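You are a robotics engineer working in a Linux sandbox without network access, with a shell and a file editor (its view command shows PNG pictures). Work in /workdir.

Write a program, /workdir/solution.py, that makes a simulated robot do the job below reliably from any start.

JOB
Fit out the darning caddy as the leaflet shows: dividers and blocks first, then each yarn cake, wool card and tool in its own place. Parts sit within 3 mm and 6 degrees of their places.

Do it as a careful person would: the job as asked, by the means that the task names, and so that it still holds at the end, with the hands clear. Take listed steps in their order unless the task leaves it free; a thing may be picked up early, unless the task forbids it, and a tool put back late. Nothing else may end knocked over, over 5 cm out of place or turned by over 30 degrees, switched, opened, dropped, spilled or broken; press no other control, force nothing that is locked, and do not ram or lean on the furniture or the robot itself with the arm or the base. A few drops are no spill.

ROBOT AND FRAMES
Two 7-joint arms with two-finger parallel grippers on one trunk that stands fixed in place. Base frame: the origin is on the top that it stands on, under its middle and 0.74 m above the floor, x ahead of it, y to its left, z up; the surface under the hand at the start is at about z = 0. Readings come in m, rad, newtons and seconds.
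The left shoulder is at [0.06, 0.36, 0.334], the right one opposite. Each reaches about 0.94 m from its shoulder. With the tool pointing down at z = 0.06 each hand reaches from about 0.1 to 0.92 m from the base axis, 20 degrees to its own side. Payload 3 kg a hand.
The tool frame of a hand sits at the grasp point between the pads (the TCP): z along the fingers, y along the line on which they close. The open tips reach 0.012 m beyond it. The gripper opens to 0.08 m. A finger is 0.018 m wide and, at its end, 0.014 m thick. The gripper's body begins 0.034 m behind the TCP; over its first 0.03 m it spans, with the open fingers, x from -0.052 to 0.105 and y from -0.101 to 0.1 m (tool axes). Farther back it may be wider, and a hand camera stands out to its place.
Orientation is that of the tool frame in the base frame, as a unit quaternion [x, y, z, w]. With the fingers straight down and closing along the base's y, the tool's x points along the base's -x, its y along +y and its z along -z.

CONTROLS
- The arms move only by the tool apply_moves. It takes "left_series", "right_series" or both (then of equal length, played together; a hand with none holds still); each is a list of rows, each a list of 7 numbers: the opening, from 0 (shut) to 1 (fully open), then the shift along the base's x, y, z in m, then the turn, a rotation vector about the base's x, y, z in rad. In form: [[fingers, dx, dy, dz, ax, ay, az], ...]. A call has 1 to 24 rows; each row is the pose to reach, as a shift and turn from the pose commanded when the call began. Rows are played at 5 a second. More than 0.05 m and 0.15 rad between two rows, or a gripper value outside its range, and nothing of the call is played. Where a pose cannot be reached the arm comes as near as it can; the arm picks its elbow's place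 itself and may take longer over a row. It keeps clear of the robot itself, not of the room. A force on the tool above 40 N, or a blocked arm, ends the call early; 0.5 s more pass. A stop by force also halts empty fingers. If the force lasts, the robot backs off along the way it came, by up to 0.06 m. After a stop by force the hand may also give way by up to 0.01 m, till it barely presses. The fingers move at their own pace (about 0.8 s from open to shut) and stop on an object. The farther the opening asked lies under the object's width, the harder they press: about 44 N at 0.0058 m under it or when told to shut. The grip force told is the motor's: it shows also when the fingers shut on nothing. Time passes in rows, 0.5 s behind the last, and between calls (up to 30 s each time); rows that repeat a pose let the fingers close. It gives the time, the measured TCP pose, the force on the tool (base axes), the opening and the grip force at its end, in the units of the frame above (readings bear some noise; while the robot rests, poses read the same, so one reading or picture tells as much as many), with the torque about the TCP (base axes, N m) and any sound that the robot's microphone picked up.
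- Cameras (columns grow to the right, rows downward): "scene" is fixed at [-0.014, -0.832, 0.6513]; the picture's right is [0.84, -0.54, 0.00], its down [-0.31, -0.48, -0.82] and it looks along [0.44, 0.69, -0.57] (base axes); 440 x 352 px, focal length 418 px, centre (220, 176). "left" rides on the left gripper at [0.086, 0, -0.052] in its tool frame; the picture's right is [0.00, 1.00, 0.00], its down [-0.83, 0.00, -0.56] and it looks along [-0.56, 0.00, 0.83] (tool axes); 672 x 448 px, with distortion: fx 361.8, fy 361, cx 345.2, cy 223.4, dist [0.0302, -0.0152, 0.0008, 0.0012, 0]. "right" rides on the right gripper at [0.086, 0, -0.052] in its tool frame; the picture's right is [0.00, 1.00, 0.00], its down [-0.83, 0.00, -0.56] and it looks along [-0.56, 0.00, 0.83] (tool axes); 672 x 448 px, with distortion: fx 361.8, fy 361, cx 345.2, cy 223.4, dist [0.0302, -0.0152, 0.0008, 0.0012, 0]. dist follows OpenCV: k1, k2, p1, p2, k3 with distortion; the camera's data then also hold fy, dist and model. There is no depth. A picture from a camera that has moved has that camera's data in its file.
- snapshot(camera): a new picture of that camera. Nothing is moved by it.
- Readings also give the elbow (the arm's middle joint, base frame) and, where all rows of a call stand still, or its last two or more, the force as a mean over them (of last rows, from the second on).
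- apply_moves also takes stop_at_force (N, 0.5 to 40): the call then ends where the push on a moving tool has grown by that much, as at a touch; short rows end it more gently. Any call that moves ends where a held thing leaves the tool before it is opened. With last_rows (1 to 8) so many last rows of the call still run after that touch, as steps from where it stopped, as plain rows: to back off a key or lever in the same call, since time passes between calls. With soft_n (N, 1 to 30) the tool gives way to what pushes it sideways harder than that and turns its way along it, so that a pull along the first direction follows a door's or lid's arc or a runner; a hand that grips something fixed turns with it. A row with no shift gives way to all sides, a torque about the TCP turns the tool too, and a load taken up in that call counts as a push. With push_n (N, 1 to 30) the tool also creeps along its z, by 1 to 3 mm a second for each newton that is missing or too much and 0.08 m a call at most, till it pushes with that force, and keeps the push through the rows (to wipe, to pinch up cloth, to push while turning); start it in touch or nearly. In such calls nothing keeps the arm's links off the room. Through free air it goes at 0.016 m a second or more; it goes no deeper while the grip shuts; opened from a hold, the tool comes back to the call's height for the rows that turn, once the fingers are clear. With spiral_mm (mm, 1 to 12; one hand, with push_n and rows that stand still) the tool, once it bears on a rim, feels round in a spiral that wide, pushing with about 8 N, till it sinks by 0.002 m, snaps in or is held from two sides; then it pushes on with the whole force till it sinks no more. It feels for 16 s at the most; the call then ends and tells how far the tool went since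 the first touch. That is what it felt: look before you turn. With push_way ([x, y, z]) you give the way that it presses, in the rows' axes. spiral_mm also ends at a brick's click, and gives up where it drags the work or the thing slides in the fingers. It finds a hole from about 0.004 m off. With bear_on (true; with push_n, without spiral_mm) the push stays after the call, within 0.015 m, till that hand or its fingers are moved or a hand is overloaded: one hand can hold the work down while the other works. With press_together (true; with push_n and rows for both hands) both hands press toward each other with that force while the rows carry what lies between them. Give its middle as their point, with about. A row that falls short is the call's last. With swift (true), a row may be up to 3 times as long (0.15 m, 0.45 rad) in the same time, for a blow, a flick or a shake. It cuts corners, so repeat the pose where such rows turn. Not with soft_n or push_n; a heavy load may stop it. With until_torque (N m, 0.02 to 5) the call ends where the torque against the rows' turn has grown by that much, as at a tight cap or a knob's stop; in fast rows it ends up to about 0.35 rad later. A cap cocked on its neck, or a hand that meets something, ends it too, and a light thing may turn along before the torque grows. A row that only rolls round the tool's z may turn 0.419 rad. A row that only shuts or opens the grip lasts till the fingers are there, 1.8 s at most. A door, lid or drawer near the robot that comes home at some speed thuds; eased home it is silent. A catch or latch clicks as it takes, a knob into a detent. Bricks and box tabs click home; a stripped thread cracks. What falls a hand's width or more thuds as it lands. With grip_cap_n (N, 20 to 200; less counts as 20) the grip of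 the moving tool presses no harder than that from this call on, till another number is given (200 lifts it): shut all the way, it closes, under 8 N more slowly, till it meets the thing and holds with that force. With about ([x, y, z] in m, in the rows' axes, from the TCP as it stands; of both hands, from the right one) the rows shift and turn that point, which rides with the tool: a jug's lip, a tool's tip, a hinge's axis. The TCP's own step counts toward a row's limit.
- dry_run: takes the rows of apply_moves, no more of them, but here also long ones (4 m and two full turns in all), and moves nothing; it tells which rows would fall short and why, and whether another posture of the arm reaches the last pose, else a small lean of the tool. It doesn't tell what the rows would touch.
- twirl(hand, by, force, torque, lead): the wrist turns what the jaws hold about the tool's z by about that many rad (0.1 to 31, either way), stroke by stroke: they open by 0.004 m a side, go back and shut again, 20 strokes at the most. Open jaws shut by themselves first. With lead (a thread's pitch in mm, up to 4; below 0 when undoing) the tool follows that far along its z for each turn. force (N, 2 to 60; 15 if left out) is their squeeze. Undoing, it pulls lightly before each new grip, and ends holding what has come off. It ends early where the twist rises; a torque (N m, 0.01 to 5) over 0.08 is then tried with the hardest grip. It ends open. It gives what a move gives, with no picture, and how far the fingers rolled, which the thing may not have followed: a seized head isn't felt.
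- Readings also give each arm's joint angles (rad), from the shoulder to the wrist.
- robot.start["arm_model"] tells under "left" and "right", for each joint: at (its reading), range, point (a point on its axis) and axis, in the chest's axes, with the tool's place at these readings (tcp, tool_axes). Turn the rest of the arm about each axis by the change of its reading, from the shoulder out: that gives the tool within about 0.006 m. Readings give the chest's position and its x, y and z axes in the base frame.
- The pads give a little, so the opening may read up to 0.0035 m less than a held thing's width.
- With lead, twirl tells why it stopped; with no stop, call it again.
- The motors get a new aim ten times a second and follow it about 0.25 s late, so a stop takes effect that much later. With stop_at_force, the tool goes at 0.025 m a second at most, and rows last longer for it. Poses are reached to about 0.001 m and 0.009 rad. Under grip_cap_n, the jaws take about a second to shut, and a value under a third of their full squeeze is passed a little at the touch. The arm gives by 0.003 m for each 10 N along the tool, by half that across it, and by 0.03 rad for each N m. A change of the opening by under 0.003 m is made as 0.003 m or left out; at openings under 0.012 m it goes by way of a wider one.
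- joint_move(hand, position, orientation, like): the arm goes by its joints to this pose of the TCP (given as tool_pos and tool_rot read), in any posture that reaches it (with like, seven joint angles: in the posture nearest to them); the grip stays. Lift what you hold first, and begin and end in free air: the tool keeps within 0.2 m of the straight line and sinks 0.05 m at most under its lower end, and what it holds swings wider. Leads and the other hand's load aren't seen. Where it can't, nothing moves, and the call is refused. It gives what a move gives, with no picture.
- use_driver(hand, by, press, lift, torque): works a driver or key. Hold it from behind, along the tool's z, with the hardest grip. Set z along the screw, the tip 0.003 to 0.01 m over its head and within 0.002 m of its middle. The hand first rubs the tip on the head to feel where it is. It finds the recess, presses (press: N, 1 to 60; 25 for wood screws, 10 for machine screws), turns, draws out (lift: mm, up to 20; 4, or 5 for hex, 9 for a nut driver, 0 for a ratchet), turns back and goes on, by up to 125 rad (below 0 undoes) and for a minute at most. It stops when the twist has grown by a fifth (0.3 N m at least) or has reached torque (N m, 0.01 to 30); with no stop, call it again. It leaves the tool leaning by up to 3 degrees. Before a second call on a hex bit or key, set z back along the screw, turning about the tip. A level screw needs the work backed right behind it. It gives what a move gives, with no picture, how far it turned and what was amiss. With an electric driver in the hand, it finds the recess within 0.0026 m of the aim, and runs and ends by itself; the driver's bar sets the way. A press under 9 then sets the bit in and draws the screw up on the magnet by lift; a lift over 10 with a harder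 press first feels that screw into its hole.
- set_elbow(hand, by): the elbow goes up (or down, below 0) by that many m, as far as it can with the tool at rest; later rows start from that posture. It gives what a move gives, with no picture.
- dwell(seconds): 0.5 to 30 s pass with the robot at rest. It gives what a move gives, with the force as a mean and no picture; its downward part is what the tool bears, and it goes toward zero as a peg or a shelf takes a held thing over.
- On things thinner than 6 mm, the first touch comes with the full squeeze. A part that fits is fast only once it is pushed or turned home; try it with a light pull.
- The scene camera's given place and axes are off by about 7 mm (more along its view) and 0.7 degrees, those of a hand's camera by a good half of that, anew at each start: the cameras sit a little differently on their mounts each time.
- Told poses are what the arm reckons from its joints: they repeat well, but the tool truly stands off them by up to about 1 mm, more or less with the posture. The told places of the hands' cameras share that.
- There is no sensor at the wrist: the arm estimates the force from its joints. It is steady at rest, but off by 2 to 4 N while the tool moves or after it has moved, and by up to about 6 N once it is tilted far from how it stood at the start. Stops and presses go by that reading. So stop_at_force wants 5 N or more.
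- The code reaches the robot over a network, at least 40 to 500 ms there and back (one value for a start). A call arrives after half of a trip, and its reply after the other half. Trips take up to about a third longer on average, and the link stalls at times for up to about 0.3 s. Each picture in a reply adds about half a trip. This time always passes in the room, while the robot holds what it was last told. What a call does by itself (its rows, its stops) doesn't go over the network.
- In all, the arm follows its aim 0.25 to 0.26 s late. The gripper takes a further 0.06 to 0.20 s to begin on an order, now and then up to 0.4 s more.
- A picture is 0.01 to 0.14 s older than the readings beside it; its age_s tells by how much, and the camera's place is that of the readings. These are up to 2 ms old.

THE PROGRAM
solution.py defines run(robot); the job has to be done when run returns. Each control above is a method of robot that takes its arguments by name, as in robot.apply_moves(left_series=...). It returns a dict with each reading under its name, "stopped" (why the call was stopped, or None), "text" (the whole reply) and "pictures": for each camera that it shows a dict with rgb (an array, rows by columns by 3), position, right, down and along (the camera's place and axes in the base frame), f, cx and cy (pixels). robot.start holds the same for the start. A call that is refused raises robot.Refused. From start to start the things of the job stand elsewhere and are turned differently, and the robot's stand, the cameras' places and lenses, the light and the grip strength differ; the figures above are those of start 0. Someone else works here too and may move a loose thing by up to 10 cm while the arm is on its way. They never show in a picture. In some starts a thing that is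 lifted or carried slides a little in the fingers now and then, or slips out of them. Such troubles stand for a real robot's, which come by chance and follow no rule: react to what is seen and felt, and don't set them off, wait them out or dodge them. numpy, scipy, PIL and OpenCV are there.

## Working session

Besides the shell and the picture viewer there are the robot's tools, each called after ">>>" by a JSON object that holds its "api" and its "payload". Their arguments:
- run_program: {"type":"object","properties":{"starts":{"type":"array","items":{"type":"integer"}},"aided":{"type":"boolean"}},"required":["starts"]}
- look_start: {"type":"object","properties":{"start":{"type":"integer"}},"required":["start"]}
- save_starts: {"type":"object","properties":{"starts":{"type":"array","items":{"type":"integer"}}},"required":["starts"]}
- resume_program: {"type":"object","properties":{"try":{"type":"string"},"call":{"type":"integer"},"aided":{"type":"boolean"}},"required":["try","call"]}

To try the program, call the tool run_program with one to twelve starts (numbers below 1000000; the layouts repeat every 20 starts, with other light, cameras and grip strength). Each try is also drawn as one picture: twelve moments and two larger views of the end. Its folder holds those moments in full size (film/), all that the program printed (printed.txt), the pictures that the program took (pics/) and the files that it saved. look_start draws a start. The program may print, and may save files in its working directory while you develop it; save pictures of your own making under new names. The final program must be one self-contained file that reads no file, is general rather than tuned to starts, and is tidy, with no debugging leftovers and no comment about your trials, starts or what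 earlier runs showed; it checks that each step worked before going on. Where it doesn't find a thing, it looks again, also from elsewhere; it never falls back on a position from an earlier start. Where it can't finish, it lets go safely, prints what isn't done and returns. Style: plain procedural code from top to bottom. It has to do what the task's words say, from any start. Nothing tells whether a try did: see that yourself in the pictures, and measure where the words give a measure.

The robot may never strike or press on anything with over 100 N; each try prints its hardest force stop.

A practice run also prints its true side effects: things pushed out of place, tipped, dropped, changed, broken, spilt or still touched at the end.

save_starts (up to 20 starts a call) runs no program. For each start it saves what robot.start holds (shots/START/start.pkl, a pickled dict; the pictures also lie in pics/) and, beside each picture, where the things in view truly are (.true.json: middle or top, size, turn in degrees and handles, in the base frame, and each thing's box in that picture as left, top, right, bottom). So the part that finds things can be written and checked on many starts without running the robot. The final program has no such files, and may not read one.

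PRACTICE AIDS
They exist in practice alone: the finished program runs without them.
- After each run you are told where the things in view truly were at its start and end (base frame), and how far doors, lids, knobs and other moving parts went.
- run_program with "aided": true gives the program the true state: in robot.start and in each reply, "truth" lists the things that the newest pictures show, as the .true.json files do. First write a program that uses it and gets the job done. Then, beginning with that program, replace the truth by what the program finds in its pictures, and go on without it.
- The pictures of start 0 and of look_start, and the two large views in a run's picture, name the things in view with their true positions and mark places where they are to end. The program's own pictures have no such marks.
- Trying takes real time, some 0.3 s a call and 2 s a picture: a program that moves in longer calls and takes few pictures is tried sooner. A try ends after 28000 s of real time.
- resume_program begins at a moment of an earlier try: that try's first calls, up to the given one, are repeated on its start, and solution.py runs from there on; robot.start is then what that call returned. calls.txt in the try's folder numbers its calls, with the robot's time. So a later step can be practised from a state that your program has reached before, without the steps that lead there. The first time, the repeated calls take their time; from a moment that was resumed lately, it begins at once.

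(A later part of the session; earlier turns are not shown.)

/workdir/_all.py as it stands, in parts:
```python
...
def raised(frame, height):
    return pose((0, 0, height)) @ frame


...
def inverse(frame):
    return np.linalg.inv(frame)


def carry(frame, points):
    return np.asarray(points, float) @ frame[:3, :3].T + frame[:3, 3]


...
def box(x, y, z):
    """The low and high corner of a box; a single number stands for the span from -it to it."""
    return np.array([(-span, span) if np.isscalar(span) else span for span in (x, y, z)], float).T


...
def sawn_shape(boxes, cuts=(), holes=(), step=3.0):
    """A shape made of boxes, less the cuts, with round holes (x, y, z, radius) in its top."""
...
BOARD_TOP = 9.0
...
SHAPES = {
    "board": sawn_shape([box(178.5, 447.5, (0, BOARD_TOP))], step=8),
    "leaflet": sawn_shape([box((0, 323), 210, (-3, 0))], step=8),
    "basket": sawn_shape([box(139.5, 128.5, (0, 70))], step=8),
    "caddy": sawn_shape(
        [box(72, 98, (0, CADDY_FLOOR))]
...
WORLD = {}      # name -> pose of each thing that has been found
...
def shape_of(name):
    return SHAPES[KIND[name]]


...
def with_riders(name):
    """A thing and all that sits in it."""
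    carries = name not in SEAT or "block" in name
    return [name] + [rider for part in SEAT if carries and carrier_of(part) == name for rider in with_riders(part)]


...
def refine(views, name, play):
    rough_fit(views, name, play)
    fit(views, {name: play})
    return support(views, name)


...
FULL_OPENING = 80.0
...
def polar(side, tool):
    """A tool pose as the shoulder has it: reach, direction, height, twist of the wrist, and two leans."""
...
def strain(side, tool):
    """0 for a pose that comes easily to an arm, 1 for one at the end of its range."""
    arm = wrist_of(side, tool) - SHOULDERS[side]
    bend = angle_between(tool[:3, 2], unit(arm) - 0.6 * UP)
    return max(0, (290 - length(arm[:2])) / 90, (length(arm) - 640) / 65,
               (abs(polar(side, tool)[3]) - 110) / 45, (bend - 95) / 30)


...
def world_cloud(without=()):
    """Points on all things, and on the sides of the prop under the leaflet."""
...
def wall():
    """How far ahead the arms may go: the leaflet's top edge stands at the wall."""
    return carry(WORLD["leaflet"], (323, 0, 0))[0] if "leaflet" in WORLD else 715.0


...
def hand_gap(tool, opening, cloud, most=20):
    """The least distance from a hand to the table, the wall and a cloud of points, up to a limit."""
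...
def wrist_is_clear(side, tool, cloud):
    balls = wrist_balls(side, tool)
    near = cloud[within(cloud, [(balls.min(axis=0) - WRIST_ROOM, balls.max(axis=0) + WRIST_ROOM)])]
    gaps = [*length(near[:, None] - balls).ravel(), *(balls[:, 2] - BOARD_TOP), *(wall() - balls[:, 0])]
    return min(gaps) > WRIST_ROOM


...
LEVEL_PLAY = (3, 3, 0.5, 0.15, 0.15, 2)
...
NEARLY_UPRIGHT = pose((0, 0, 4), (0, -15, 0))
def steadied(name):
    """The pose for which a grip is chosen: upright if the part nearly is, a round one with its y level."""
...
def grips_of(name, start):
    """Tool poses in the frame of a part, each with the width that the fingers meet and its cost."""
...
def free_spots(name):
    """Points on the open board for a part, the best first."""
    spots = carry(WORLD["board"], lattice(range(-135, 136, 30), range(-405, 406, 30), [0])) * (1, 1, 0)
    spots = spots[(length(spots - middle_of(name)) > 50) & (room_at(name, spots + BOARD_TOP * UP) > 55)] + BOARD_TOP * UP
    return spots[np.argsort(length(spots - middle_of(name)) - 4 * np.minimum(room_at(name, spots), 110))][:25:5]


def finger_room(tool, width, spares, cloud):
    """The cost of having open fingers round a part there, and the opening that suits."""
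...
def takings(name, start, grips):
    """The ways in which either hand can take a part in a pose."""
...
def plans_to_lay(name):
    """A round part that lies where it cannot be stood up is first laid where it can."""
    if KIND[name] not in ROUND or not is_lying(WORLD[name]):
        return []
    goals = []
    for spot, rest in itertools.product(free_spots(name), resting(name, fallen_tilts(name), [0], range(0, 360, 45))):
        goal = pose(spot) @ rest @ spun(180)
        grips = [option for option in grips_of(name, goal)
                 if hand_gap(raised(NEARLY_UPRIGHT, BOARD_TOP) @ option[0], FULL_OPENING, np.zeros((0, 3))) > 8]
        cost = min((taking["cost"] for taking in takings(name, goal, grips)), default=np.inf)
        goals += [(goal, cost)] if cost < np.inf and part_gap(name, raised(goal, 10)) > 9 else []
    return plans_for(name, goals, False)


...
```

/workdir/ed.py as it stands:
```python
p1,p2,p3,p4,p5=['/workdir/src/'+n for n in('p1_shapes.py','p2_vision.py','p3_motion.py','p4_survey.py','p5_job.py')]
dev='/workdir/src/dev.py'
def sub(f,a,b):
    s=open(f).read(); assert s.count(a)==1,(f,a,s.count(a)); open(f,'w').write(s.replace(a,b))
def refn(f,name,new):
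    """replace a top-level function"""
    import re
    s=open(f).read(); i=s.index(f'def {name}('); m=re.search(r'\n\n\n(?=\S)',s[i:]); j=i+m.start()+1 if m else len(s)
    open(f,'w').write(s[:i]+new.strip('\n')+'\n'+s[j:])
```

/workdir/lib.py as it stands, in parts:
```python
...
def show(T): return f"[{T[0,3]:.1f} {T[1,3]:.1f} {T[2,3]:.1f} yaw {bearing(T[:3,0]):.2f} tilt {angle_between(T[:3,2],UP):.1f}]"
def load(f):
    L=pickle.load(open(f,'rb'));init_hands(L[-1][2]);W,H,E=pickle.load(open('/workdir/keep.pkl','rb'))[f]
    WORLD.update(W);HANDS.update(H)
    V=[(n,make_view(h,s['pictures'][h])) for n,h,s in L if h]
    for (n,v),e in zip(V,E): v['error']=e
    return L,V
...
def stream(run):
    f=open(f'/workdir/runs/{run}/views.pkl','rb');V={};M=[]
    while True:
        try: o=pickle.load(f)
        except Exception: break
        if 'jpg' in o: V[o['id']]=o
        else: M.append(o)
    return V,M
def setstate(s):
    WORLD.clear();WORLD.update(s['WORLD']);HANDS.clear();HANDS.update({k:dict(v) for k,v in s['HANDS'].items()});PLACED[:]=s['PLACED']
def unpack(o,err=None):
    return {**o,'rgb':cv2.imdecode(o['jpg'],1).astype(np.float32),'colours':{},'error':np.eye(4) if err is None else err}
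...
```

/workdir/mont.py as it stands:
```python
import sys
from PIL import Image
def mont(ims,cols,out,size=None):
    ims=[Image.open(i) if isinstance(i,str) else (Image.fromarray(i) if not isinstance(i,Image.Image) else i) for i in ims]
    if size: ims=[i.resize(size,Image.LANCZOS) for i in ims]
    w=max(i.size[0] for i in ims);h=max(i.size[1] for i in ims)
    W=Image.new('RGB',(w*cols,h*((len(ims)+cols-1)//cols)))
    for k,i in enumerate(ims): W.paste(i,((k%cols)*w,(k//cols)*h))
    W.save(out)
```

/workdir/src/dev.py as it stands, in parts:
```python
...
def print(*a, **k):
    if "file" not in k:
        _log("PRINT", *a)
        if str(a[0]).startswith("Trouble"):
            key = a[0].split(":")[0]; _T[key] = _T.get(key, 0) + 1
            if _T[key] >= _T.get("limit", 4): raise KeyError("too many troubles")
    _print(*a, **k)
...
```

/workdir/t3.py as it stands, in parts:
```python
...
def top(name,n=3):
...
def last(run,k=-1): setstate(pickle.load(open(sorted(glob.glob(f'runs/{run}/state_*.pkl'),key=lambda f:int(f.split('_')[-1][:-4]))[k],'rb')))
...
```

```bash
cd /workdir && cat src/dev.py lib.py tr.py sv.py lim2.py
```

```text
# ================= development wrapper
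import pickle as _pk, time as _time, traceback as _tb, os as _os
_T = {"t": 0, "n": 0, "f": open("trace.txt", "w"), "views": [], "last": None, "v": 0}
def _log(*a):
    print(f"[{_T['n']} {_T['t']:.0f}s]", *a, file=_T["f"], flush=True)
def _show(T): return f"[{T[0,3]:.1f} {T[1,3]:.1f} {T[2,3]:.1f} yaw {bearing(T[:3,0]):.1f} tilt {angle_between(T[:3,2],UP):.1f}]"
def _r(a, n=1): return np.round(np.asarray(a, float), n).tolist()
class _Robot:
    def __init__(s, r): s._r = r; s.start = r.start; s.Refused = r.Refused
    def __getattr__(s, k):
        f = getattr(s._r, k)
        def g(**kw):
            r = f(**kw); _T["n"] += 1
            if "t" in r: _T["t"] = r["t"]
            ex = " | ".join(l for l in r["text"].split("\n") if not l.startswith(("left_", "right_", "chest", "t:", "left joints", "right joints")) and "so far" not in l)
            if k != "snapshot" and ex.strip() and (k != "dry_run" or "fall short" in ex): _log("  reply", k, ex[:260])
            if "truth" in r: _T["truth"] = r["truth"]
            return r
        return g
def _wrap(name, before=None, after=None):
    f = globals()[name]
    def g(*a, **k):
        if before: before(*a, **k)
        r = f(*a, **k)
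        if after: after(r, *a, **k)
        return r
    globals()[name] = g
def _state():
    return dict(MISSES=list(MISSES), WORLD=dict(WORLD), HANDS={s: dict(h) for s, h in HANDS.items()}, PLACED=list(PLACED))
_take_view = take_view
def take_view(robot, side):
    v = _take_view(robot, side); v["id"] = _T["v"]; _T["v"] += 1; v["call"] = _T["n"]; _T["views"].append(v)
    for old in _T["views"][:-30]: old["colours"].clear(); old.pop("field", None)
    _T["views"] = _T["views"][-30:]
    _pk.dump({**{k: v[k] for k in ("side", "lens", "told", "hands", "id", "call")}, "jpg": cv2.imencode(".jpg", v["rgb"].round().astype(np.uint8), [1, 98, cv2.IMWRITE_JPEG_SAMPLING_FACTOR, cv2.IMWRITE_JPEG_SAMPLING_FACTOR_444])[1], "before": _state()}, _T["vf"])
    return v
def _mark(tag, ids=None):
    vs = [v for v in _T["views"] if ids is None or v["id"] in ids]
    _pk.dump({"tag": tag, "ids": ids, "errors": {v["id"]: v["error"] for v in vs}, "call": _T["n"], **_state()}, _T["vf"]); _T["vf"].flush()
_T["vf"] = open("views.pkl", "wb")
def _a_measure(r, robot, side, name, *a, **k):
    o = foot_offsets(name); h = HANDS[side]; ids = [_T["v"] - 2, _T["v"] - 1]
    _log(f"  meas v{ids[0]} s={r:.2f} dx={o[:,0].mean():.2f} dy={_r(o[[0,3],1],2)} z={_r(o[[0,3],2])} tilt={tilt_of(name):.1f} F={_r(h['force'])} lag={_r(h['tool'][:3,3]-h['aim'][:3,3])} op={h['opening']:.1f} cad={_r(WORLD['caddy'][:3,3])},{bearing(WORLD['caddy'][:3,0]):.2f}" + (f" gr={_r(inverse(h['grasp'])[:3,3])}" if h["holds"] else ""))
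    _mark("measure " + name, ids)
_wrap("measure", after=_a_measure)
_wrap("choose_plan", after=lambda p, robot, name: _log("PLAN", name, _show(WORLD[name]), p["side"], f"cost {p['cost']:.1f} open {p['opening']} rel {p['release']} drop {p['drop']} final {p['final']} grip {_r(p['grip'][:3,3])} pitch {angle_between(p['grip'][:3,2],-UP):.0f} take {_r(polar(p['side'], steadied(name) @ p['grip']),0)} leave {_r(polar(p['side'], p['goal'] @ p['grip']),0)}"))
_wrap("find", after=lambda r, views, name, *a, **k: _log("  find", name, r, _show(WORLD[name]) if r else "", f"{support(views, name):.2f}" if r else "", "v", views[0].get("id") if views else None, len(views)))
_wrap("still_there", after=lambda r, view, name: (_log("  still", name, r, _show(WORLD[name]), f"v{view['id']} s={support([view], name):.2f}"), _mark("still " + name, [view["id"]])))
_wrap("survey", after=lambda r, robot: (_mark("survey"), _log("fix", [_r([*h["fix"][:3, 3], *turn_of(h["fix"])], 2) for h in HANDS.values()], _show(WORLD["caddy"]))))
_wrap("take", after=lambda r, robot, name, plan: _log("  took op", HANDS[plan["side"]]["opening"]))
_wrap("wiggle", before=lambda robot, side, name, size: _log("  wiggle", size))
_wrap("sink", after=lambda r, robot, side, name, height: _log("  sunk", r, height, _r(foot_offsets(name)[:, 2].mean()), "F", _r(HANDS[side]["force"])))
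_wrap("rim_height", after=lambda r, name: _log("  rim", r))
_wrap("post_watcher", after=lambda r, robot, view, name: _log("  watcher", _r(HANDS[OTHER[view["side"]]]["tool"][:3, 3], 0), _r(polar(OTHER[view["side"]], HANDS[OTHER[view["side"]]]["tool"])[3:], 0)))
_wrap("fit_part", before=lambda robot, name: (_pk.dump(_state(), open(f"state_{_T['n']}.pkl", "wb")), _log("PART", name)), after=lambda r, robot, name: _log("DONE" if r else "FAILED", name, f"cpu {_time.process_time():.0f}"))
_settle = settle
def settle(views, name, plays):
    f = WORLD[name]; _settle(views, name, plays); d = inverse(f) @ WORLD[name]
    if plays == SLIDING_PLAYS: _log(f"  grasp v{views[0]['id']} s={support(views, name):.2f} moved {_r(d[:3,3])} {_r(turn_of(d))}")
    if len(views) == 1: _mark("grasp " + name, [views[0]["id"]])
_print = print
def print(*a, **k):
    if "file" not in k:
        _log("PRINT", *a)
        if str(a[0]).startswith("Trouble"):
            key = a[0].split(":")[0]; _T[key] = _T.get(key, 0) + 1
            if _T[key] >= _T.get("limit", 4): raise KeyError("too many troubles")
    _print(*a, **k)
_run = run
def run(robot):
    try:
        _run(_Robot(robot))
    except Exception:
        _log(_tb.format_exc()); _print(_tb.format_exc()[-300:])
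    _mark("end"); _log("END cpu", _time.process_time())
import glob,pickle,time,sys
_src=''.join(open(f).read() for f in sorted(glob.glob('/workdir/src/p[0-9]_*.py')))
open('/workdir/_all.py','w').write(_src)
exec(compile(_src,'/workdir/_all.py','exec'))
from mont import mont
np.set_printoptions(precision=2,suppress=True,linewidth=200)
def tool_from(r,s):
    T=pose(1000*np.array(r[s+'_tool_pos']));T[:3,:3]=Rotation.from_quat(r[s+'_tool_rot']).as_matrix();return T
def init_hands(start):
    WORLD.clear();PLACED.clear()
    for s in('left','right'):
        T=tool_from(start,s)
        HANDS[s]=dict(tool=pose((0,0,2000)),opening=80,holds=None,fix=np.eye(4),gains=np.ones(3),mount=inverse(T)@told_camera(start['pictures'][s]))
def draw(view,names,zoom=None,size=(672,448),pad=15):
    pts=[(n,seen_edges(view,n)) for n in names if n in WORLD];pts=[s['pixels'] for n,s in pts if s]
    im=np.clip(view['rgb'],0,255).astype(np.uint8)
    lo=np.zeros(2,int);hi=np.array(im.shape[1::-1])
    if zoom:
        z=[seen_edges(view,n) for n in zoom if n in WORLD];z=[s['pixels'] for s in z if s]
        if z:
            z=np.vstack(z);c=(z.min(0)+z.max(0))/2;h=np.ptp(z,axis=0)/2+pad;h=np.array(size)*max(h/size);h=h/max(1,max(2*h/hi))
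            c=np.clip(c,h,hi-h);lo=np.maximum(c-h,0).astype(int);hi=(c+h).astype(int)
    c=im[lo[1]:hi[1],lo[0]:hi[0]];k=np.array(size)/c.shape[1::-1]
    im=cv2.resize(c,size,interpolation=cv2.INTER_CUBIC)
    for p in pts:
        for a in (p-lo+0.5)*k-0.5:
            cv2.circle(im,(int(round(a[0])),int(round(a[1]))),1 if k[0]>2.5 else 0,(0,255,0),-1)
    return im[::-1,::-1].copy()
def show(T): return f"[{T[0,3]:.1f} {T[1,3]:.1f} {T[2,3]:.1f} yaw {bearing(T[:3,0]):.2f} tilt {angle_between(T[:3,2],UP):.1f}]"
def load(f):
    L=pickle.load(open(f,'rb'));init_hands(L[-1][2]);W,H,E=pickle.load(open('/workdir/keep.pkl','rb'))[f]
    WORLD.update(W);HANDS.update(H)
    V=[(n,make_view(h,s['pictures'][h])) for n,h,s in L if h]
    for (n,v),e in zip(V,E): v['error']=e
    return L,V
def plane_pic(view,origin,u,w,size,res):
    """picture in the plane origin+u*col*res+w*row*res"""
    P=np.vstack([np.column_stack([np.array(u)*res,np.array(w)*res,origin]),[0,0,1]])
    H=view['lens']@inverse(camera_of(view))[:3]@P
    return np.clip(cv2.warpPerspective(view['rgb'],H,size,flags=cv2.INTER_CUBIC|cv2.WARP_INVERSE_MAP),0,255).astype(np.uint8)
def stream(run):
    f=open(f'/workdir/runs/{run}/views.pkl','rb');V={};M=[]
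    while True:
        try: o=pickle.load(f)
        except Exception: break
        if 'jpg' in o: V[o['id']]=o
        else: M.append(o)
    return V,M
def setstate(s):
    WORLD.clear();WORLD.update(s['WORLD']);HANDS.clear();HANDS.update({k:dict(v) for k,v in s['HANDS'].items()});PLACED[:]=s['PLACED']
def unpack(o,err=None):
    return {**o,'rgb':cv2.imdecode(o['jpg'],1).astype(np.float32),'colours':{},'error':np.eye(4) if err is None else err}
def at_mark(V,M,vid):
    m=next(m for m in M if m['ids'] and vid in m['ids']);setstate(m)
    return m,[unpack(V[i],m['errors'].get(i)) for i in m['ids']]
import sys,re
"""short digest of traces"""
ALL='-a' in sys.argv
for run in [a for a in sys.argv[1:] if a!='-a']:
    L=open(f'runs/{run}/trace.txt').read().split('\n'); print('==',run)
    cur=None
    def flush():
        if cur:
            t=' '.join(cur['ev']); n=sum('/' in e and e[0] in '-0123456789' for e in cur['ev'])
            if ALL or n>6 or any(k in t for k in('!','W','<','REGR','STILL','[','(s','tilt','END')): print(cur['head'],'|',t)
    for l in L:
        m=re.match(r'\[(\d+) (\d+)s\] +(.*)',l)
        if not m: 
            if 'Error' in l and not l.startswith((' ','RuntimeError','KeyError: \'too')): print(l[:150])
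            continue
        n,t,s=m.groups()
        if s.startswith('PART'): flush(); cur={'head':f'{n} {s[5:]}','ev':[]}
        elif cur is None:
            if s.startswith('find') and ('False' in s or float(re.search(r'\] ([\d.]+) v',s).group(1))<0.36): print('  ',s[:90])
            if s.startswith(('PRINT','reply')): print('  ',s[:150])
        elif s.startswith('PLAN'):
            g=re.search(r'tilt ([\d.]+)\] (\w+) cost ([\d.]+).*drop (\d+) final (\w+).*pitch (\d+)',s).groups(); cur['ev'].append(f"{g[1][0].upper()} c{g[2]}"+(f" p{g[5]}" if g[5]!='0' else '')+(f" d{g[3]}" if g[3]!='0' else '')+(f" tilt{g[0]}" if float(g[0])>6 else '')+('' if g[4]=='True' else ' REGRASP'))
        elif s.startswith('meas'):
            g=re.search(r's=([\d.]+) dx=([-\d.]+) dy=\[([-\d.]+), ([-\d.]+)\] z=\[([-\d.]+), ([-\d.]+)\]',s).groups(); v=list(map(float,g))
            cur['ev'].append(f"{(v[4]+v[5])/2:.0f}/{max(abs(v[1]),abs(v[2]),abs(v[3])):.1f}"+(f"(s{v[0]})" if v[0]<0.25 else ''))
        elif s.startswith('wiggle'): cur['ev'].append('W')
        elif s.startswith('grasp'):
            g=re.search(r's=([\d.]+) moved (\[.*?\]) (\[.*?\])',s).groups(); a,b=eval(g[1]),eval(g[2])
            if max(map(abs,a))>4 or max(map(abs,b))>4 or float(g[0])<0.3: cur['ev'].append(f"G{a}{b}s{g[0]}".replace(' ',''))
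        elif s.startswith('still'):
            if 'False' in s or float(s.split('s=')[-1])<0.36: cur['ev'].append('STILL?'+s.split('s=')[-1])
        elif s.startswith('find'): cur['ev'].append('<'+s[5:80].split(' v ')[0]+'>')
        elif s.startswith('PRINT'): cur['ev'].append(f'\n   !{n} '+s[6:].split(': ')[-1]+'\n  ')
        elif s.startswith('reply') and 'dry_run' not in s and 'as much as was asked' not in s: cur['ev'].append(f'\n   [{n} '+s[18:170]+']\n  ')
        elif s.startswith(('END','NOTE')): cur['ev'].append(f'{n} {t}s {s[:100]}')
    flush()
from lib import *
run=sys.argv[1];V,M=stream(run);out=[]
for a in sys.argv[2:]:
    m,vs=at_mark(V,M,int(a));name=m['tag'].split(' ',1)[1]
    out+=[draw(v,[name,SEAT[name][0]],[name],size=(420,300),pad=40) for v in vs]
mont(out,4,'v/a.png',(420,300))
_T["limit"]=3
```

```bash
cd /workdir && cat > t5.py <<'EOF'
from t3 import *
last('018_start23')
print(show(WORLD['mushroom']),WORLD['mushroom'][:3,2],wall(), show(WORLD['leaflet']), show(WORLD['board']))
p=top('mushroom')
WORLD['mushroom']=p['goal']
name='mushroom'
start=steadied(name)
print(start.round(2))
tk=list(takings(name,start,grips_of(name,start)))
print(len(tk))
cloud=world_cloud([name])
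for t in tk:
    g=t['grip']
    hg=hand_gap(raised(NEARLY_UPRIGHT, BOARD_TOP) @ g, FULL_OPENING, np.zeros((0, 3)))
    if hg>0: print(t['side'],t['width'],g[:3,3],g[:3,2],g[:3,0],round(t['cost'],1),round(hg,1))
print(free_spots(name))
EOF
python3 t5.py
```

```text
[602.1 -202.2 26.0 yaw 170.03 tilt 103.0] [ 0.97 -0.07 -0.23] 765.3838402380421 [580.1 66.4 1.7 yaw 0.03 tilt 55.0] [384.4 69.8 -0.4 yaw -0.09 tilt 0.1]
mushroom plans_to_seat 0 0.0
mushroom plans_to_stand 0 1.1
mushroom plans_to_lay 14 14.5
   right 2.8 50 64.0 64.0 0 [-0.  0.  8.] 125 [572.  16.  24. 115.  -0.  22.] [493.   3.  33. -48.   0.  23.] [559.8 -335.4 35.1 yaw -180.00 tilt 102.0] [-0.98  0.   -0.21]
   left 4.6 50 64.0 64.0 0 [-0.  0.  8.] 125 [787. -46.  24. -93.  -0.  22.] [560. -45.  33. -90.   0.  23.] [448.1 -35.3 35.1 yaw 0.00 tilt 102.0] [ 0.98  0.   -0.21]
[[  -0.21    0.     -0.98  559.78]
 [  -0.      1.      0.   -335.39]
 [   0.98    0.     -0.21   35.09]
 [   0.      0.      0.      1.  ]]
39
right 19 [ 1.57  0.   61.67] [-0.98 -0.    0.17] [ 0.17 -0.    0.98] 0.8 20.0
right 19 [ 1.72  0.   61.63] [-0.97 -0.    0.26] [ 0.26 -0.    0.97] 0.8 6.0
[[ 398.7  -335.19    9.  ]
 [ 278.7  -335.      9.  ]
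 [ 248.84 -244.95    9.  ]
 [ 489.19  -35.34    9.  ]
 [ 519.28   24.61    9.  ]]
```

>>> {"api": "look_start", "payload": {"start": 3}}

```text
t: 0.0
left_tool_pos: [0.5021, 0.2165, 0.27]
left_tool_rot: [0.0, 1.0, 0.001, 0.0]
left_force: [0.0, 0.0, 0.0]
left_torque: [0.0, 0.0, 0.0]
left_opening: 0.0799
left_grip_force: 0.0
left_joint angles: [0.003, -0.175, 0.309, 2.431, 0.066, 0.878, 0.262]
left_elbow: [0.0819, 0.335, 0.6591]
right_tool_pos: [0.5205, -0.1713, 0.2933]
right_tool_rot: [-0.001, 1.0, -0.001, -0.001]
right_force: [0.0, 0.0, 0.0]
right_torque: [0.0, 0.0, 0.0]
right_opening: 0.0799
right_grip_force: 0.0
right_joint angles: [0.291, -0.103, 0.094, 2.295, 0.012, 0.951, 0.377]
right_elbow: [0.1051, -0.3381, 0.657]
chest position: [-0.0001, -0.0, 0.334]
chest axes: [[1.0, 0.0004, 0.0], [-0.0004, 1.0, 0.0], [0.0, 0.0, 1.0]]
pictures: runs/020_start3/pics/000_scene.png, runs/020_start3/pics/000_right.png, runs/020_start3/pics/000_left.png
```

View /workdir/runs/020_start3/pics/000_scene.png

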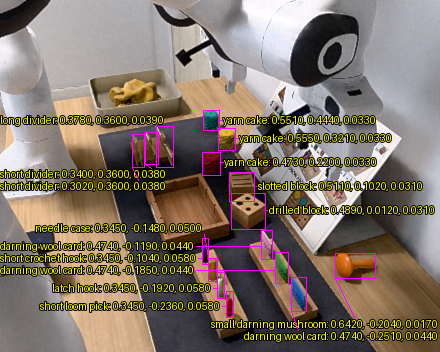

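View /workdir/runs/020_start3/pics/000_right.png

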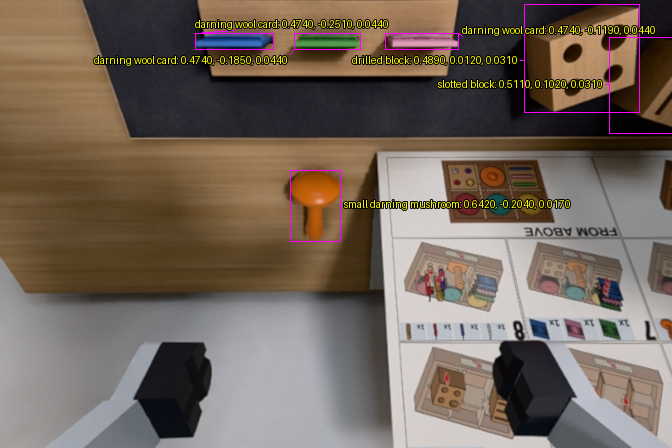

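```bash
cd /workdir && cat >> t5.py <<'EOF'
own=raised(np.eye(4),500)
for grip,width,c in grips_of(name,start):
    if width!=19 or abs(grip[2,3]-62)>3: continue
    tool=start@grip
    hg=hand_gap(raised(NEARLY_UPRIGHT, BOARD_TOP) @ grip, FULL_OPENING, np.zeros((0, 3)))
    print(grip[:3,2],grip[:3,0],'up',round(hg,1),'strain',round(strain('right',tool),2),wrist_is_clear('right',tool,cloud),'own',round(hand_gap(own @ grip, width + 7, carry(own, shape_of(name)["cloud"])),1),finger_room(tool,width,(24,14,7),cloud),polar('right',tool))
EOF
python3 t5.py | tail -52
```

```text
   right 2.8 50 64.0 64.0 0 [-0.  0.  8.] 125 [572.  16.  24. 115.  -0.  22.] [493.   3.  33. -48.   0.  23.] [559.8 -335.4 35.1 yaw -180.00 tilt 102.0] [-0.98  0.   -0.21]
   left 4.6 50 64.0 64.0 0 [-0.  0.  8.] 125 [787. -46.  24. -93.  -0.  22.] [560. -45.  33. -90.   0.  23.] [448.1 -35.3 35.1 yaw 0.00 tilt 102.0] [ 0.98  0.   -0.21]
[[  -0.21    0.     -0.98  559.78]
 [  -0.      1.      0.   -335.39]
 [   0.98    0.     -0.21   35.09]
 [   0.      0.      0.      1.  ]]
39
right 19 [ 1.57  0.   61.67] [-0.98 -0.    0.17] [ 0.17 -0.    0.98] 0.8 20.0
right 19 [ 1.72  0.   61.63] [-0.97 -0.    0.26] [ 0.26 -0.    0.97] 0.8 6.0
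[[ 398.7  -335.19    9.  ]
 [ 278.7  -335.      9.  ]
 [ 248.84 -244.95    9.  ]
 [ 489.19  -35.34    9.  ]
 [ 519.28   24.61    9.  ]]
[-0.71  0.   -0.71] [-0.71 -0.    0.71] up 20.0 strain 0.79 False own 3.6 (inf, None) [439.82   3.21  25.58 -48.21   0.   -57.  ]
[-0.77  0.   -0.64] [-0.64 -0.    0.77] up 20.0 strain 0.75 False own 3.6 (inf, None) [439.82   3.21  25.98 -48.21   0.   -52.  ]
[-0.82  0.   -0.57] [-0.57 -0.    0.82] up 20.0 strain 0.68 True own 3.6 (inf, None) [439.82   3.21  26.27 -48.21   0.   -47.  ]
[-0.87 -0.   -0.5 ] [-0.5  -0.    0.87] up 20.0 strain 0.6 False own 3.6 (inf, None) [439.82   3.21  26.44 -48.21   0.   -42.  ]
[-0.91  0.   -0.42] [-0.42 -0.    0.91] up 20.0 strain 0.5 False own 3.6 (inf, None) [439.82   3.21  26.5  -48.21   0.   -37.  ]
[-0.94 -0.   -0.34] [-0.34 -0.    0.94] up 20.0 strain 0.38 True own 3.6 (inf, None) [439.82   3.21  26.45 -48.21   0.   -32.  ]
[-0.97 -0.   -0.26] [-0.26 -0.    0.97] up 20.0 strain 0.25 True own 3.6 (inf, None) [439.82   3.21  26.28 -48.21   0.   -27.  ]
[-0.98 -0.   -0.17] [-0.17 -0.    0.98] up 20.0 strain 0.1 True own 3.6 (inf, None) [439.82   3.21  26.   -48.21   0.   -22.  ]
[-1.   -0.   -0.09] [-0.09 -0.    1.  ] up 20.0 strain 0 True own 3.6 (inf, None) [439.82   3.21  25.61 -48.21   0.   -17.  ]
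[-1. -0. -0.] [-0. -0.  1.] up 20.0 strain 0 True own 3.6 (inf, None) [439.82   3.21  25.11 -48.21   0.   -12.  ]
[-1.   -0.    0.09] [ 0.09 -0.    1.  ] up 20.0 strain 0 True own 3.6 (inf, None) [439.82   3.21  24.51 -48.21   0.    -7.  ]
[-0.98 -0.    0.17] [ 0.17 -0.    0.98] up 20.0 strain 0 True own 3.6 (np.float64(0.687500000000002), 43.0) [439.82   3.21  23.81 -48.21   0.    -2.  ]
[-0.97 -0.    0.26] [ 0.26 -0.    0.97] up 6.0 strain 0 True own 3.6 (np.float64(0.6875000000000024), 43.0) [439.82   3.21  23.95 -48.21   0.     3.  ]
[-0.94 -0.    0.34] [ 0.34 -0.    0.94] up -17.3 strain 0 True own 2.9 (np.float64(0.6875000000000022), 43.0) [439.82   3.21  24.64 -48.21   0.     8.  ]
[-0.91 -0.    0.42] [ 0.42 -0.    0.91] up -40.0 strain 0 True own -0.2 (np.float64(0.6875000000000016), 43.0) [439.82   3.21  25.22 -48.21   0.    13.  ]
[-0.87 -0.    0.5 ] [ 0.5  -0.    0.87] up -61.8 strain 0 True own -3.2 (np.float64(0.6875000000000029), 43.0) [439.82   3.21  25.69 -48.21   0.    18.  ]
[-0.82 -0.    0.57] [ 0.57 -0.    0.82] up -82.8 strain 0 True own -5.9 (np.float64(0.6875000000000024), 43.0) [439.82   3.21  26.06 -48.21   0.    23.  ]
[-0.77 -0.    0.64] [ 0.64 -0.    0.77] up -102.6 strain 0 True own -8.4 (np.float64(0.6875000000000029), 43.0) [439.82   3.21  26.32 -48.21   0.    28.  ]
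[-0.71 -0.    0.71] [ 0.71 -0.    0.71] up -112.1 strain 0 True own -9.7 (np.float64(0.6875000000000024), 43.0) [439.82   3.21  26.47 -48.21   0.    33.  ]
[-0.71  0.    0.71] [-0.71  0.   -0.71] up -112.1 strain 0.48 True own 2.6 (inf, None) [439.82   3.21  26.47 131.79  -0.   -33.  ]
[-0.77  0.    0.64] [-0.64  0.   -0.77] up -102.6 strain 0.48 True own 3.6 (np.float64(0.687500000000004), 43.0) [439.82   3.21  26.32 131.79  -0.   -28.  ]
[-0.82  0.    0.57] [-0.57  0.   -0.82] up -82.8 strain 0.48 True own 3.6 (np.float64(0.6875000000000027), 43.0) [439.82   3.21  26.06 131.79  -0.   -23.  ]
[-0.87  0.    0.5 ] [-0.5   0.   -0.87] up -61.8 strain 0.48 True own 3.6 (np.float64(0.6875000000000036), 43.0) [439.82   3.21  25.69 131.79  -0.   -18.  ]
[-0.91  0.    0.42] [-0.42  0.   -0.91] up -44.5 strain 0.48 True own 3.6 (np.float64(0.6875000000000022), 43.0) [439.82   3.21  25.22 131.79  -0.   -13.  ]
[-0.94  0.    0.34] [-0.34  0.   -0.94] up -39.2 strain 0.48 True own 3.6 (np.float64(0.6875000000000011), 43.0) [439.82   3.21  24.64 131.79  -0.    -8.  ]
[-0.97  0.    0.26] [-0.26  0.   -0.97] up -33.0 strain 0.48 True own 3.6 (np.float64(0.6875000000000036), 43.0) [439.82   3.21  23.95 131.79  -0.    -3.  ]
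[-0.98  0.    0.17] [-0.17  0.   -0.98] up -29.7 strain 0.48 True own 3.6 (np.float64(0.6875000000000027), 43.0) [439.82   3.21  23.81 131.79  -0.     2.  ]
[-1.    0.    0.09] [-0.09  0.   -1.  ] up -25.5 strain 0.48 True own 3.6 (inf, None) [439.82   3.21  24.51 131.79  -0.     7.  ]
[-1.  0.  0.] [-0.  0. -1.] up -20.5 strain 0.48 True own 3.6 (inf, None) [439.82   3.21  25.11 131.79  -0.    12.  ]
[-1.    0.   -0.09] [ 0.09 -0.   -1.  ] up -14.9 strain 0.48 True own 3.6 (inf, None) [439.82   3.21  25.61 131.79  -0.    17.  ]
[-0.98  0.   -0.17] [ 0.17 -0.   -0.98] up -8.6 strain 0.48 True own 3.6 (inf, None) [439.82   3.21  26.   131.79  -0.    22.  ]
[-0.97  0.   -0.26] [ 0.26 -0.   -0.97] up -1.7 strain 0.48 True own 3.6 (inf, None) [439.82   3.21  26.28 131.79  -0.    27.  ]
[-0.94  0.   -0.34] [ 0.34 -0.   -0.94] up 5.8 strain 0.48 True own 3.6 (inf, None) [439.82   3.21  26.45 131.79  -0.    32.  ]
[-0.91  0.   -0.42] [ 0.42 -0.   -0.91] up 13.8 strain 0.5 False own 3.6 (inf, None) [439.82   3.21  26.5  131.79  -0.    37.  ]
[-0.87  0.   -0.5 ] [ 0.5  -0.   -0.87] up 20.0 strain 0.6 False own 3.6 (inf, None) [439.82   3.21  26.44 131.79  -0.    42.  ]
[-0.82  0.   -0.57] [ 0.57 -0.   -0.82] up 20.0 strain 0.68 True own 3.6 (inf, None) [439.82   3.21  26.27 131.79  -0.    47.  ]
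[-0.77  0.   -0.64] [ 0.64 -0.   -0.77] up 20.0 strain 0.75 False own 3.6 (inf, None) [439.82   3.21  25.98 131.79  -0.    52.  ]
[-0.71  0.   -0.71] [ 0.71 -0.   -0.71] up 20.0 strain 0.79 False own 3.6 (inf, None) [439.82   3.21  25.58 131.79  -0.    57.  ]
```

```bash
cd /workdir && python3 - <<'EOF'
from ed import *
sub(p5,'''        grips = [option for option in grips_of(name, goal)
                 if hand_gap(raised(NEARLY_UPRIGHT, BOARD_TOP) @ option[0], FULL_OPENING, np.zeros((0, 3))) > 8]
''','''        grips = [option for option in grips_of(name, goal)
                 for tool in [raised(NEARLY_UPRIGHT, BOARD_TOP) @ option[0]]
                 if tool[2, 2] < -0.45 and hand_gap(tool, FULL_OPENING, np.zeros((0, 3))) > 8]
''')
EOF
python3 t3.py
```

```text
yellow cake plans_to_seat 0 0.0
yellow cake plans_to_stand 116 4.6
   left 2.3 49 73.0 63.0 0 [ 0.  0. 30.] 70 [ 507.   -2.   25. -135.   -0.  -18.] [409.  -2.  42. -43.   0.  55.] [469.0 334.8 13.0 yaw -90.00 tilt 15.0] [0.   0.26 0.97]
   left 3.1 49 73.0 63.0 0 [ 0.  0. 40.] 85 [ 517.   -2.   26. -135.   -0.   -3.] [352.  12.  52. -27.  -0.  70.] [409.0 424.7 13.0 yaw -60.00 tilt 15.0] [-0.13  0.22  0.97]
mushroom plans_to_seat 0 0.0
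mushroom plans_to_stand 0 0.9
mushroom plans_to_lay 2 9.3
   right 3.5 50 64.0 64.0 0 [-0.  0.  8.] 125 [572.  16.  24. 115.  -0.  22.] [512.  39.  33.  96.   0.  23.] [448.1 -35.3 35.1 yaw 0.00 tilt 102.0] [ 0.98  0.   -0.21]
   left 4.7 50 64.0 64.0 0 [-0.  0.  8.] 125 [787. -46.  24. -93.  -0.  22.] [560. -45.  33. -90.   0.  23.] [448.1 -35.3 35.1 yaw 0.00 tilt 102.0] [ 0.98  0.   -0.21]
mushroom plans_to_seat 0 0.0
mushroom plans_to_stand 90 9.5
   left 2.4 19 43.0 33.0 0 [ 6.19 -0.   70.68] 70 [605. -41.  26.  86.  -0.  32.] [552. -39.  83.  -6.  -0. -55.] [489.3 24.7 13.0 yaw 90.00 tilt 15.0] [-0.   -0.26  0.97]
   right 2.4 19 43.0 33.0 0 [ 6.19 -0.   70.68] 70 [562.  35.  26. -80.  -0.  32.] [579.  43.  83.  32.   0. -55.] [489.3 24.7 13.0 yaw -60.00 tilt 15.0] [-0.13  0.22  0.97]
teal cake plans_to_seat 2232 8.1
   left 0.9 49 73.0 63.0 0 [ 0.   0.  44.5] 0 [496.  -1.  54.   2.  -0.   0.] [437. -42.  62.  81.  -0.   0.] [386.1 69.5 17.1 yaw -51.09 tilt 0.2] [0. 0. 1.]
   left 0.9 49 73.0 63.0 0 [ 0.   0.  44.5] 0 [496.  -1.  54. -13.   0.   0.] [437. -42.  62.  81.  -0.   0.] [386.1 69.5 17.1 yaw -36.09 tilt 0.2] [0. 0. 1.]
   left 0.9 49 73.0 63.0 0 [ 0.   0.  44.5] 0 [496.  -1.  54.  17.  -0.   0.] [437. -42.  62.  81.  -0.   0.] [386.1 69.5 17.1 yaw -66.09 tilt 0.2] [0. 0. 1.]
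latch hook plans_to_seat 11361 3.3
   left 0.8 12 36.0 26.0 0 [ 0.  0. 57.] 0 [621. -63.  70.  -5.   0.   0.] [441. -56.  92. -12.  -0.   0.] [308.8 -4.4 35.3 yaw -0.34 tilt 0.1] [-0. -0.  1.]
   right 0.8 12 36.0 26.0 0 [ 0.  0. 57.] 0 [332.  31.  70.   7.   0.   0.] [434.  55.  92. -18.  -0.  -0.] [308.8 -4.4 35.3 yaw -0.34 tilt 0.1] [-0. -0.  1.]
   right 0.8 12 36.0 26.0 0 [ 0.  0. 57.] 0 [332.  31.  70.  22.  -0.   0.] [434.  55.  92.  -3.  -0.  -0.] [308.8 -4.4 35.3 yaw -0.34 tilt 0.1] [-0. -0.  1.]
```

```bash
cd /workdir && ls shots | head -30 && ls shots/3 shots/3/pics && python3 -c "
import json
d=json.load(open('shots/3/pics/000_scene.true.json'))
for t in (d if isinstance(d,list) else d.get('things',d)): print(t)
"
```

```text
0
1
10
11
12
13
14
15
16
17
18
19
2
3
4
5
6
7
8
9
shots/3:
pics
start.pkl

shots/3/pics:
000_left.json
000_left.png
000_left.true.json
000_right.json
000_right.png
000_right.true.json
000_scene.json
000_scene.png
000_scene.true.json
{'name': 'long divider', 'centre': [0.378, 0.36, 0.039], 'size': [0.183, 0.004, 0.052], 'yaw': -90.0, 'tilt': 0, 'foot_top_z': [0.013, 0.065], 'box': [156, 126, 173, 167]}
{'name': 'short divider', 'centre': [0.34, 0.36, 0.038], 'size': [0.131, 0.004, 0.05], 'yaw': -90.0, 'tilt': 0, 'foot_top_z': [0.013, 0.063], 'box': [145, 132, 158, 164]}
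{'name': 'short divider', 'centre': [0.302, 0.36, 0.038], 'size': [0.131, 0.004, 0.05], 'yaw': -90.0, 'tilt': 0, 'foot_top_z': [0.013, 0.063], 'box': [132, 134, 144, 167]}
{'name': 'yarn cake', 'centre': [0.555, 0.321, 0.033], 'size': [0.049, 0.049, 0.048], 'yaw': 92.0, 'tilt': 0, 'foot_top_z': [0.009, 0.057], 'box': [218, 128, 235, 150]}
{'name': 'yarn cake', 'centre': [0.551, 0.444, 0.033], 'size': [0.049, 0.049, 0.048], 'yaw': 167.0, 'tilt': 0, 'foot_top_z': [0.009, 0.057], 'box': [203, 110, 219, 130]}
{'name': 'yarn cake', 'centre': [0.473, 0.22, 0.033], 'size': [0.049, 0.049, 0.048], 'yaw': 91.0, 'tilt': 0, 'foot_top_z': [0.009, 0.057], 'box': [202, 152, 220, 175]}
{'name': 'slotted block', 'centre': [0.511, 0.102, 0.031], 'size': [0.054, 0.058, 0.044], 'yaw': 164.0, 'tilt': 0, 'foot_top_z': [0.009, 0.053], 'box': [229, 172, 254, 201]}
{'name': 'drilled block', 'centre': [0.489, 0.012, 0.031], 'size': [0.054, 0.058, 0.044], 'yaw': 21.0, 'tilt': 0, 'foot_top_z': [0.009, 0.053], 'box': [231, 193, 265, 229]}
{'name': 'small darning mushroom', 'centre': [0.642, -0.204, 0.017], 'size': [0.05, 0.05, 0.084], 'yaw': 68.0, 'tilt': 102, 'foot_top_z': [-0.026, 0.06], 'box': [335, 253, 375, 278]}
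{'name': 'darning wool card', 'centre': [0.474, -0.251, 0.044], 'size': [0.044, 0.007, 0.062], 'yaw': -90.0, 'tilt': 3, 'foot_top_z': [0.013, 0.075], 'box': [291, 277, 306, 311]}
{'name': 'darning wool card', 'centre': [0.474, -0.119, 0.044], 'size': [0.044, 0.007, 0.062], 'yaw': -90.0, 'tilt': 3, 'foot_top_z': [0.013, 0.075], 'box': [261, 230, 272, 259]}
{'name': 'darning wool card', 'centre': [0.474, -0.185, 0.044], 'size': [0.044, 0.007, 0.062], 'yaw': -90.0, 'tilt': 3, 'foot_top_z': [0.013, 0.075], 'box': [275, 252, 288, 283]}
{'name': 'short loom pick', 'centre': [0.345, -0.236, 0.058], 'size': [0.012, 0.012, 0.09], 'yaw': -90.0, 'tilt': 0, 'foot_top_z': [0.013, 0.103], 'box': [226, 291, 233, 317]}
{'name': 'short crochet hook', 'centre': [0.345, -0.104, 0.058], 'size': [0.012, 0.012, 0.09], 'yaw': -90.0, 'tilt': 0, 'foot_top_z': [0.013, 0.103], 'box': [202, 238, 208, 264]}
{'name': 'latch hook', 'centre': [0.345, -0.192, 0.058], 'size': [0.012, 0.012, 0.09], 'yaw': -90.0, 'tilt': 0, 'foot_top_z': [0.013, 0.103], 'box': [217, 272, 224, 298]}
{'name': 'needle case', 'centre': [0.345, -0.148, 0.05], 'size': [0.016, 0.016, 0.073], 'yaw': -90.0, 'tilt': 0, 'foot_top_z': [0.013, 0.086], 'box': [208, 258, 217, 281]}
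```

```bash
cd /workdir && cat > t6.py <<'EOF'
from lib import *
for run in ('018_start32','018_start45','018_start57','018_start48','018_start23','018_start34'):
    V,M=stream(run); m=next(m for m in M if m['tag']=='survey'); setstate(m)
    vs=[unpack(V[i],m['errors'][i]) for i in sorted(m['errors'])][:6]
    for st in ('first stand','second stand'):
        riders=[r for r in with_riders(st)[1:]]
        f0=dict(WORLD); res=[]
        for L in (86,88,90,92.5,95,97,99):
            WORLD.update(f0); SHAPES['stand']=sawn_shape([box(26,L,(0,26))])
            rs={r:WORLD.pop(r) for r in riders}
            s=refine(vs,st,LEVEL_PLAY); res.append((L,round(s,2),))
            WORLD.update(rs)
        SHAPES['stand']=sawn_shape([box(26,92.5,(0,26))]); WORLD.update(f0)
        print(run,st,[r[:6] for r in riders],[carry(inverse(WORLD[st]),WORLD[r][:3,3])[:2].round(1).tolist() for r in riders],[(a,float(b)) for a,b in res])
EOF
python3 t6.py
```

```text
018_start32 first stand ['green ', 'pink c', 'blue c'] [[-0.2, -2.8], [-0.9, 63.5], [-0.1, -68.6]] [(86, 0.83), (88, 0.87), (90, 0.88), (92.5, 0.89), (95, 0.91), (97, 0.87), (99, 0.79)]
018_start32 second stand ['latch ', 'croche', 'loom p', 'needle'] [[0.4, -20.0], [0.2, 68.1], [0.4, -63.5], [-0.5, 24.3]] [(86, 0.85), (88, 0.9), (90, 0.96), (92.5, 0.87), (95, 0.86), (97, 0.83), (99, 0.82)]
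018_start45 first stand ['green ', 'pink c', 'blue c'] [[-1.2, -2.6], [-2.0, 64.0], [-1.0, -69.2]] [(86, 0.85), (88, 0.86), (90, 0.87), (92.5, 0.87), (95, 0.93), (97, 0.86), (99, 0.85)]
018_start45 second stand ['latch ', 'croche', 'loom p', 'needle'] [[0.7, -20.1], [0.6, 67.4], [0.9, -64.2], [0.4, 24.3]] [(86, 0.75), (88, 0.81), (90, 0.85), (92.5, 0.77), (95, 0.75), (97, 0.75), (99, 0.74)]
018_start57 first stand ['green ', 'pink c', 'blue c'] [[-0.0, -1.5], [-0.9, 64.3], [-0.7, -67.8]] [(86, 0.81), (88, 0.86), (90, 0.87), (92.5, 0.86), (95, 0.93), (97, 0.86), (99, 0.85)]
018_start57 second stand ['latch ', 'croche', 'loom p', 'needle'] [[0.2, -24.4], [-0.0, 63.8], [0.1, -68.7], [-0.4, 20.3]] [(86, 0.85), (88, 0.86), (90, 0.93), (92.5, 0.83), (95, 0.8), (97, 0.79), (99, 0.78)]
018_start48 first stand ['green ', 'pink c', 'blue c'] [[-0.6, -2.4], [-1.3, 63.6], [-0.4, -68.2]] [(86, 0.81), (88, 0.88), (90, 0.89), (92.5, 0.88), (95, 0.93), (97, 0.83), (99, 0.78)]
018_start48 second stand ['latch ', 'croche', 'loom p', 'needle'] [[0.6, -20.1], [0.3, 68.5], [0.3, -64.3], [-0.7, 25.3]] [(86, 0.82), (88, 0.86), (90, 0.95), (92.5, 0.86), (95, 0.86), (97, 0.83), (99, 0.81)]
018_start23 first stand ['green ', 'pink c', 'blue c'] [[0.1, 2.4], [-0.8, 68.6], [-0.4, -63.1]] [(86, 0.78), (88, 0.82), (90, 0.82), (92.5, 0.85), (95, 0.93), (97, 0.85), (99, 0.79)]
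018_start23 second stand ['latch ', 'croche', 'loom p', 'needle'] [[0.6, -24.3], [0.3, 63.8], [0.2, -68.9], [-0.4, 20.3]] [(86, 0.88), (88, 0.9), (90, 0.95), (92.5, 0.85), (95, 0.8), (97, 0.78), (99, 0.78)]
018_start34 first stand ['green ', 'pink c', 'blue c'] [[-0.7, -3.2], [-1.4, 64.6], [-1.1, -69.8]] [(86, 0.79), (88, 0.86), (90, 0.87), (92.5, 0.89), (95, 0.94), (97, 0.87), (99, 0.81)]
018_start34 second stand ['latch ', 'croche', 'loom p', 'needle'] [[1.3, -18.2], [1.0, 69.7], [0.8, -62.3], [0.4, 26.6]] [(86, 0.83), (88, 0.84), (90, 0.89), (92.5, 0.82), (95, 0.79), (97, 0.77), (99, 0.77)]
```

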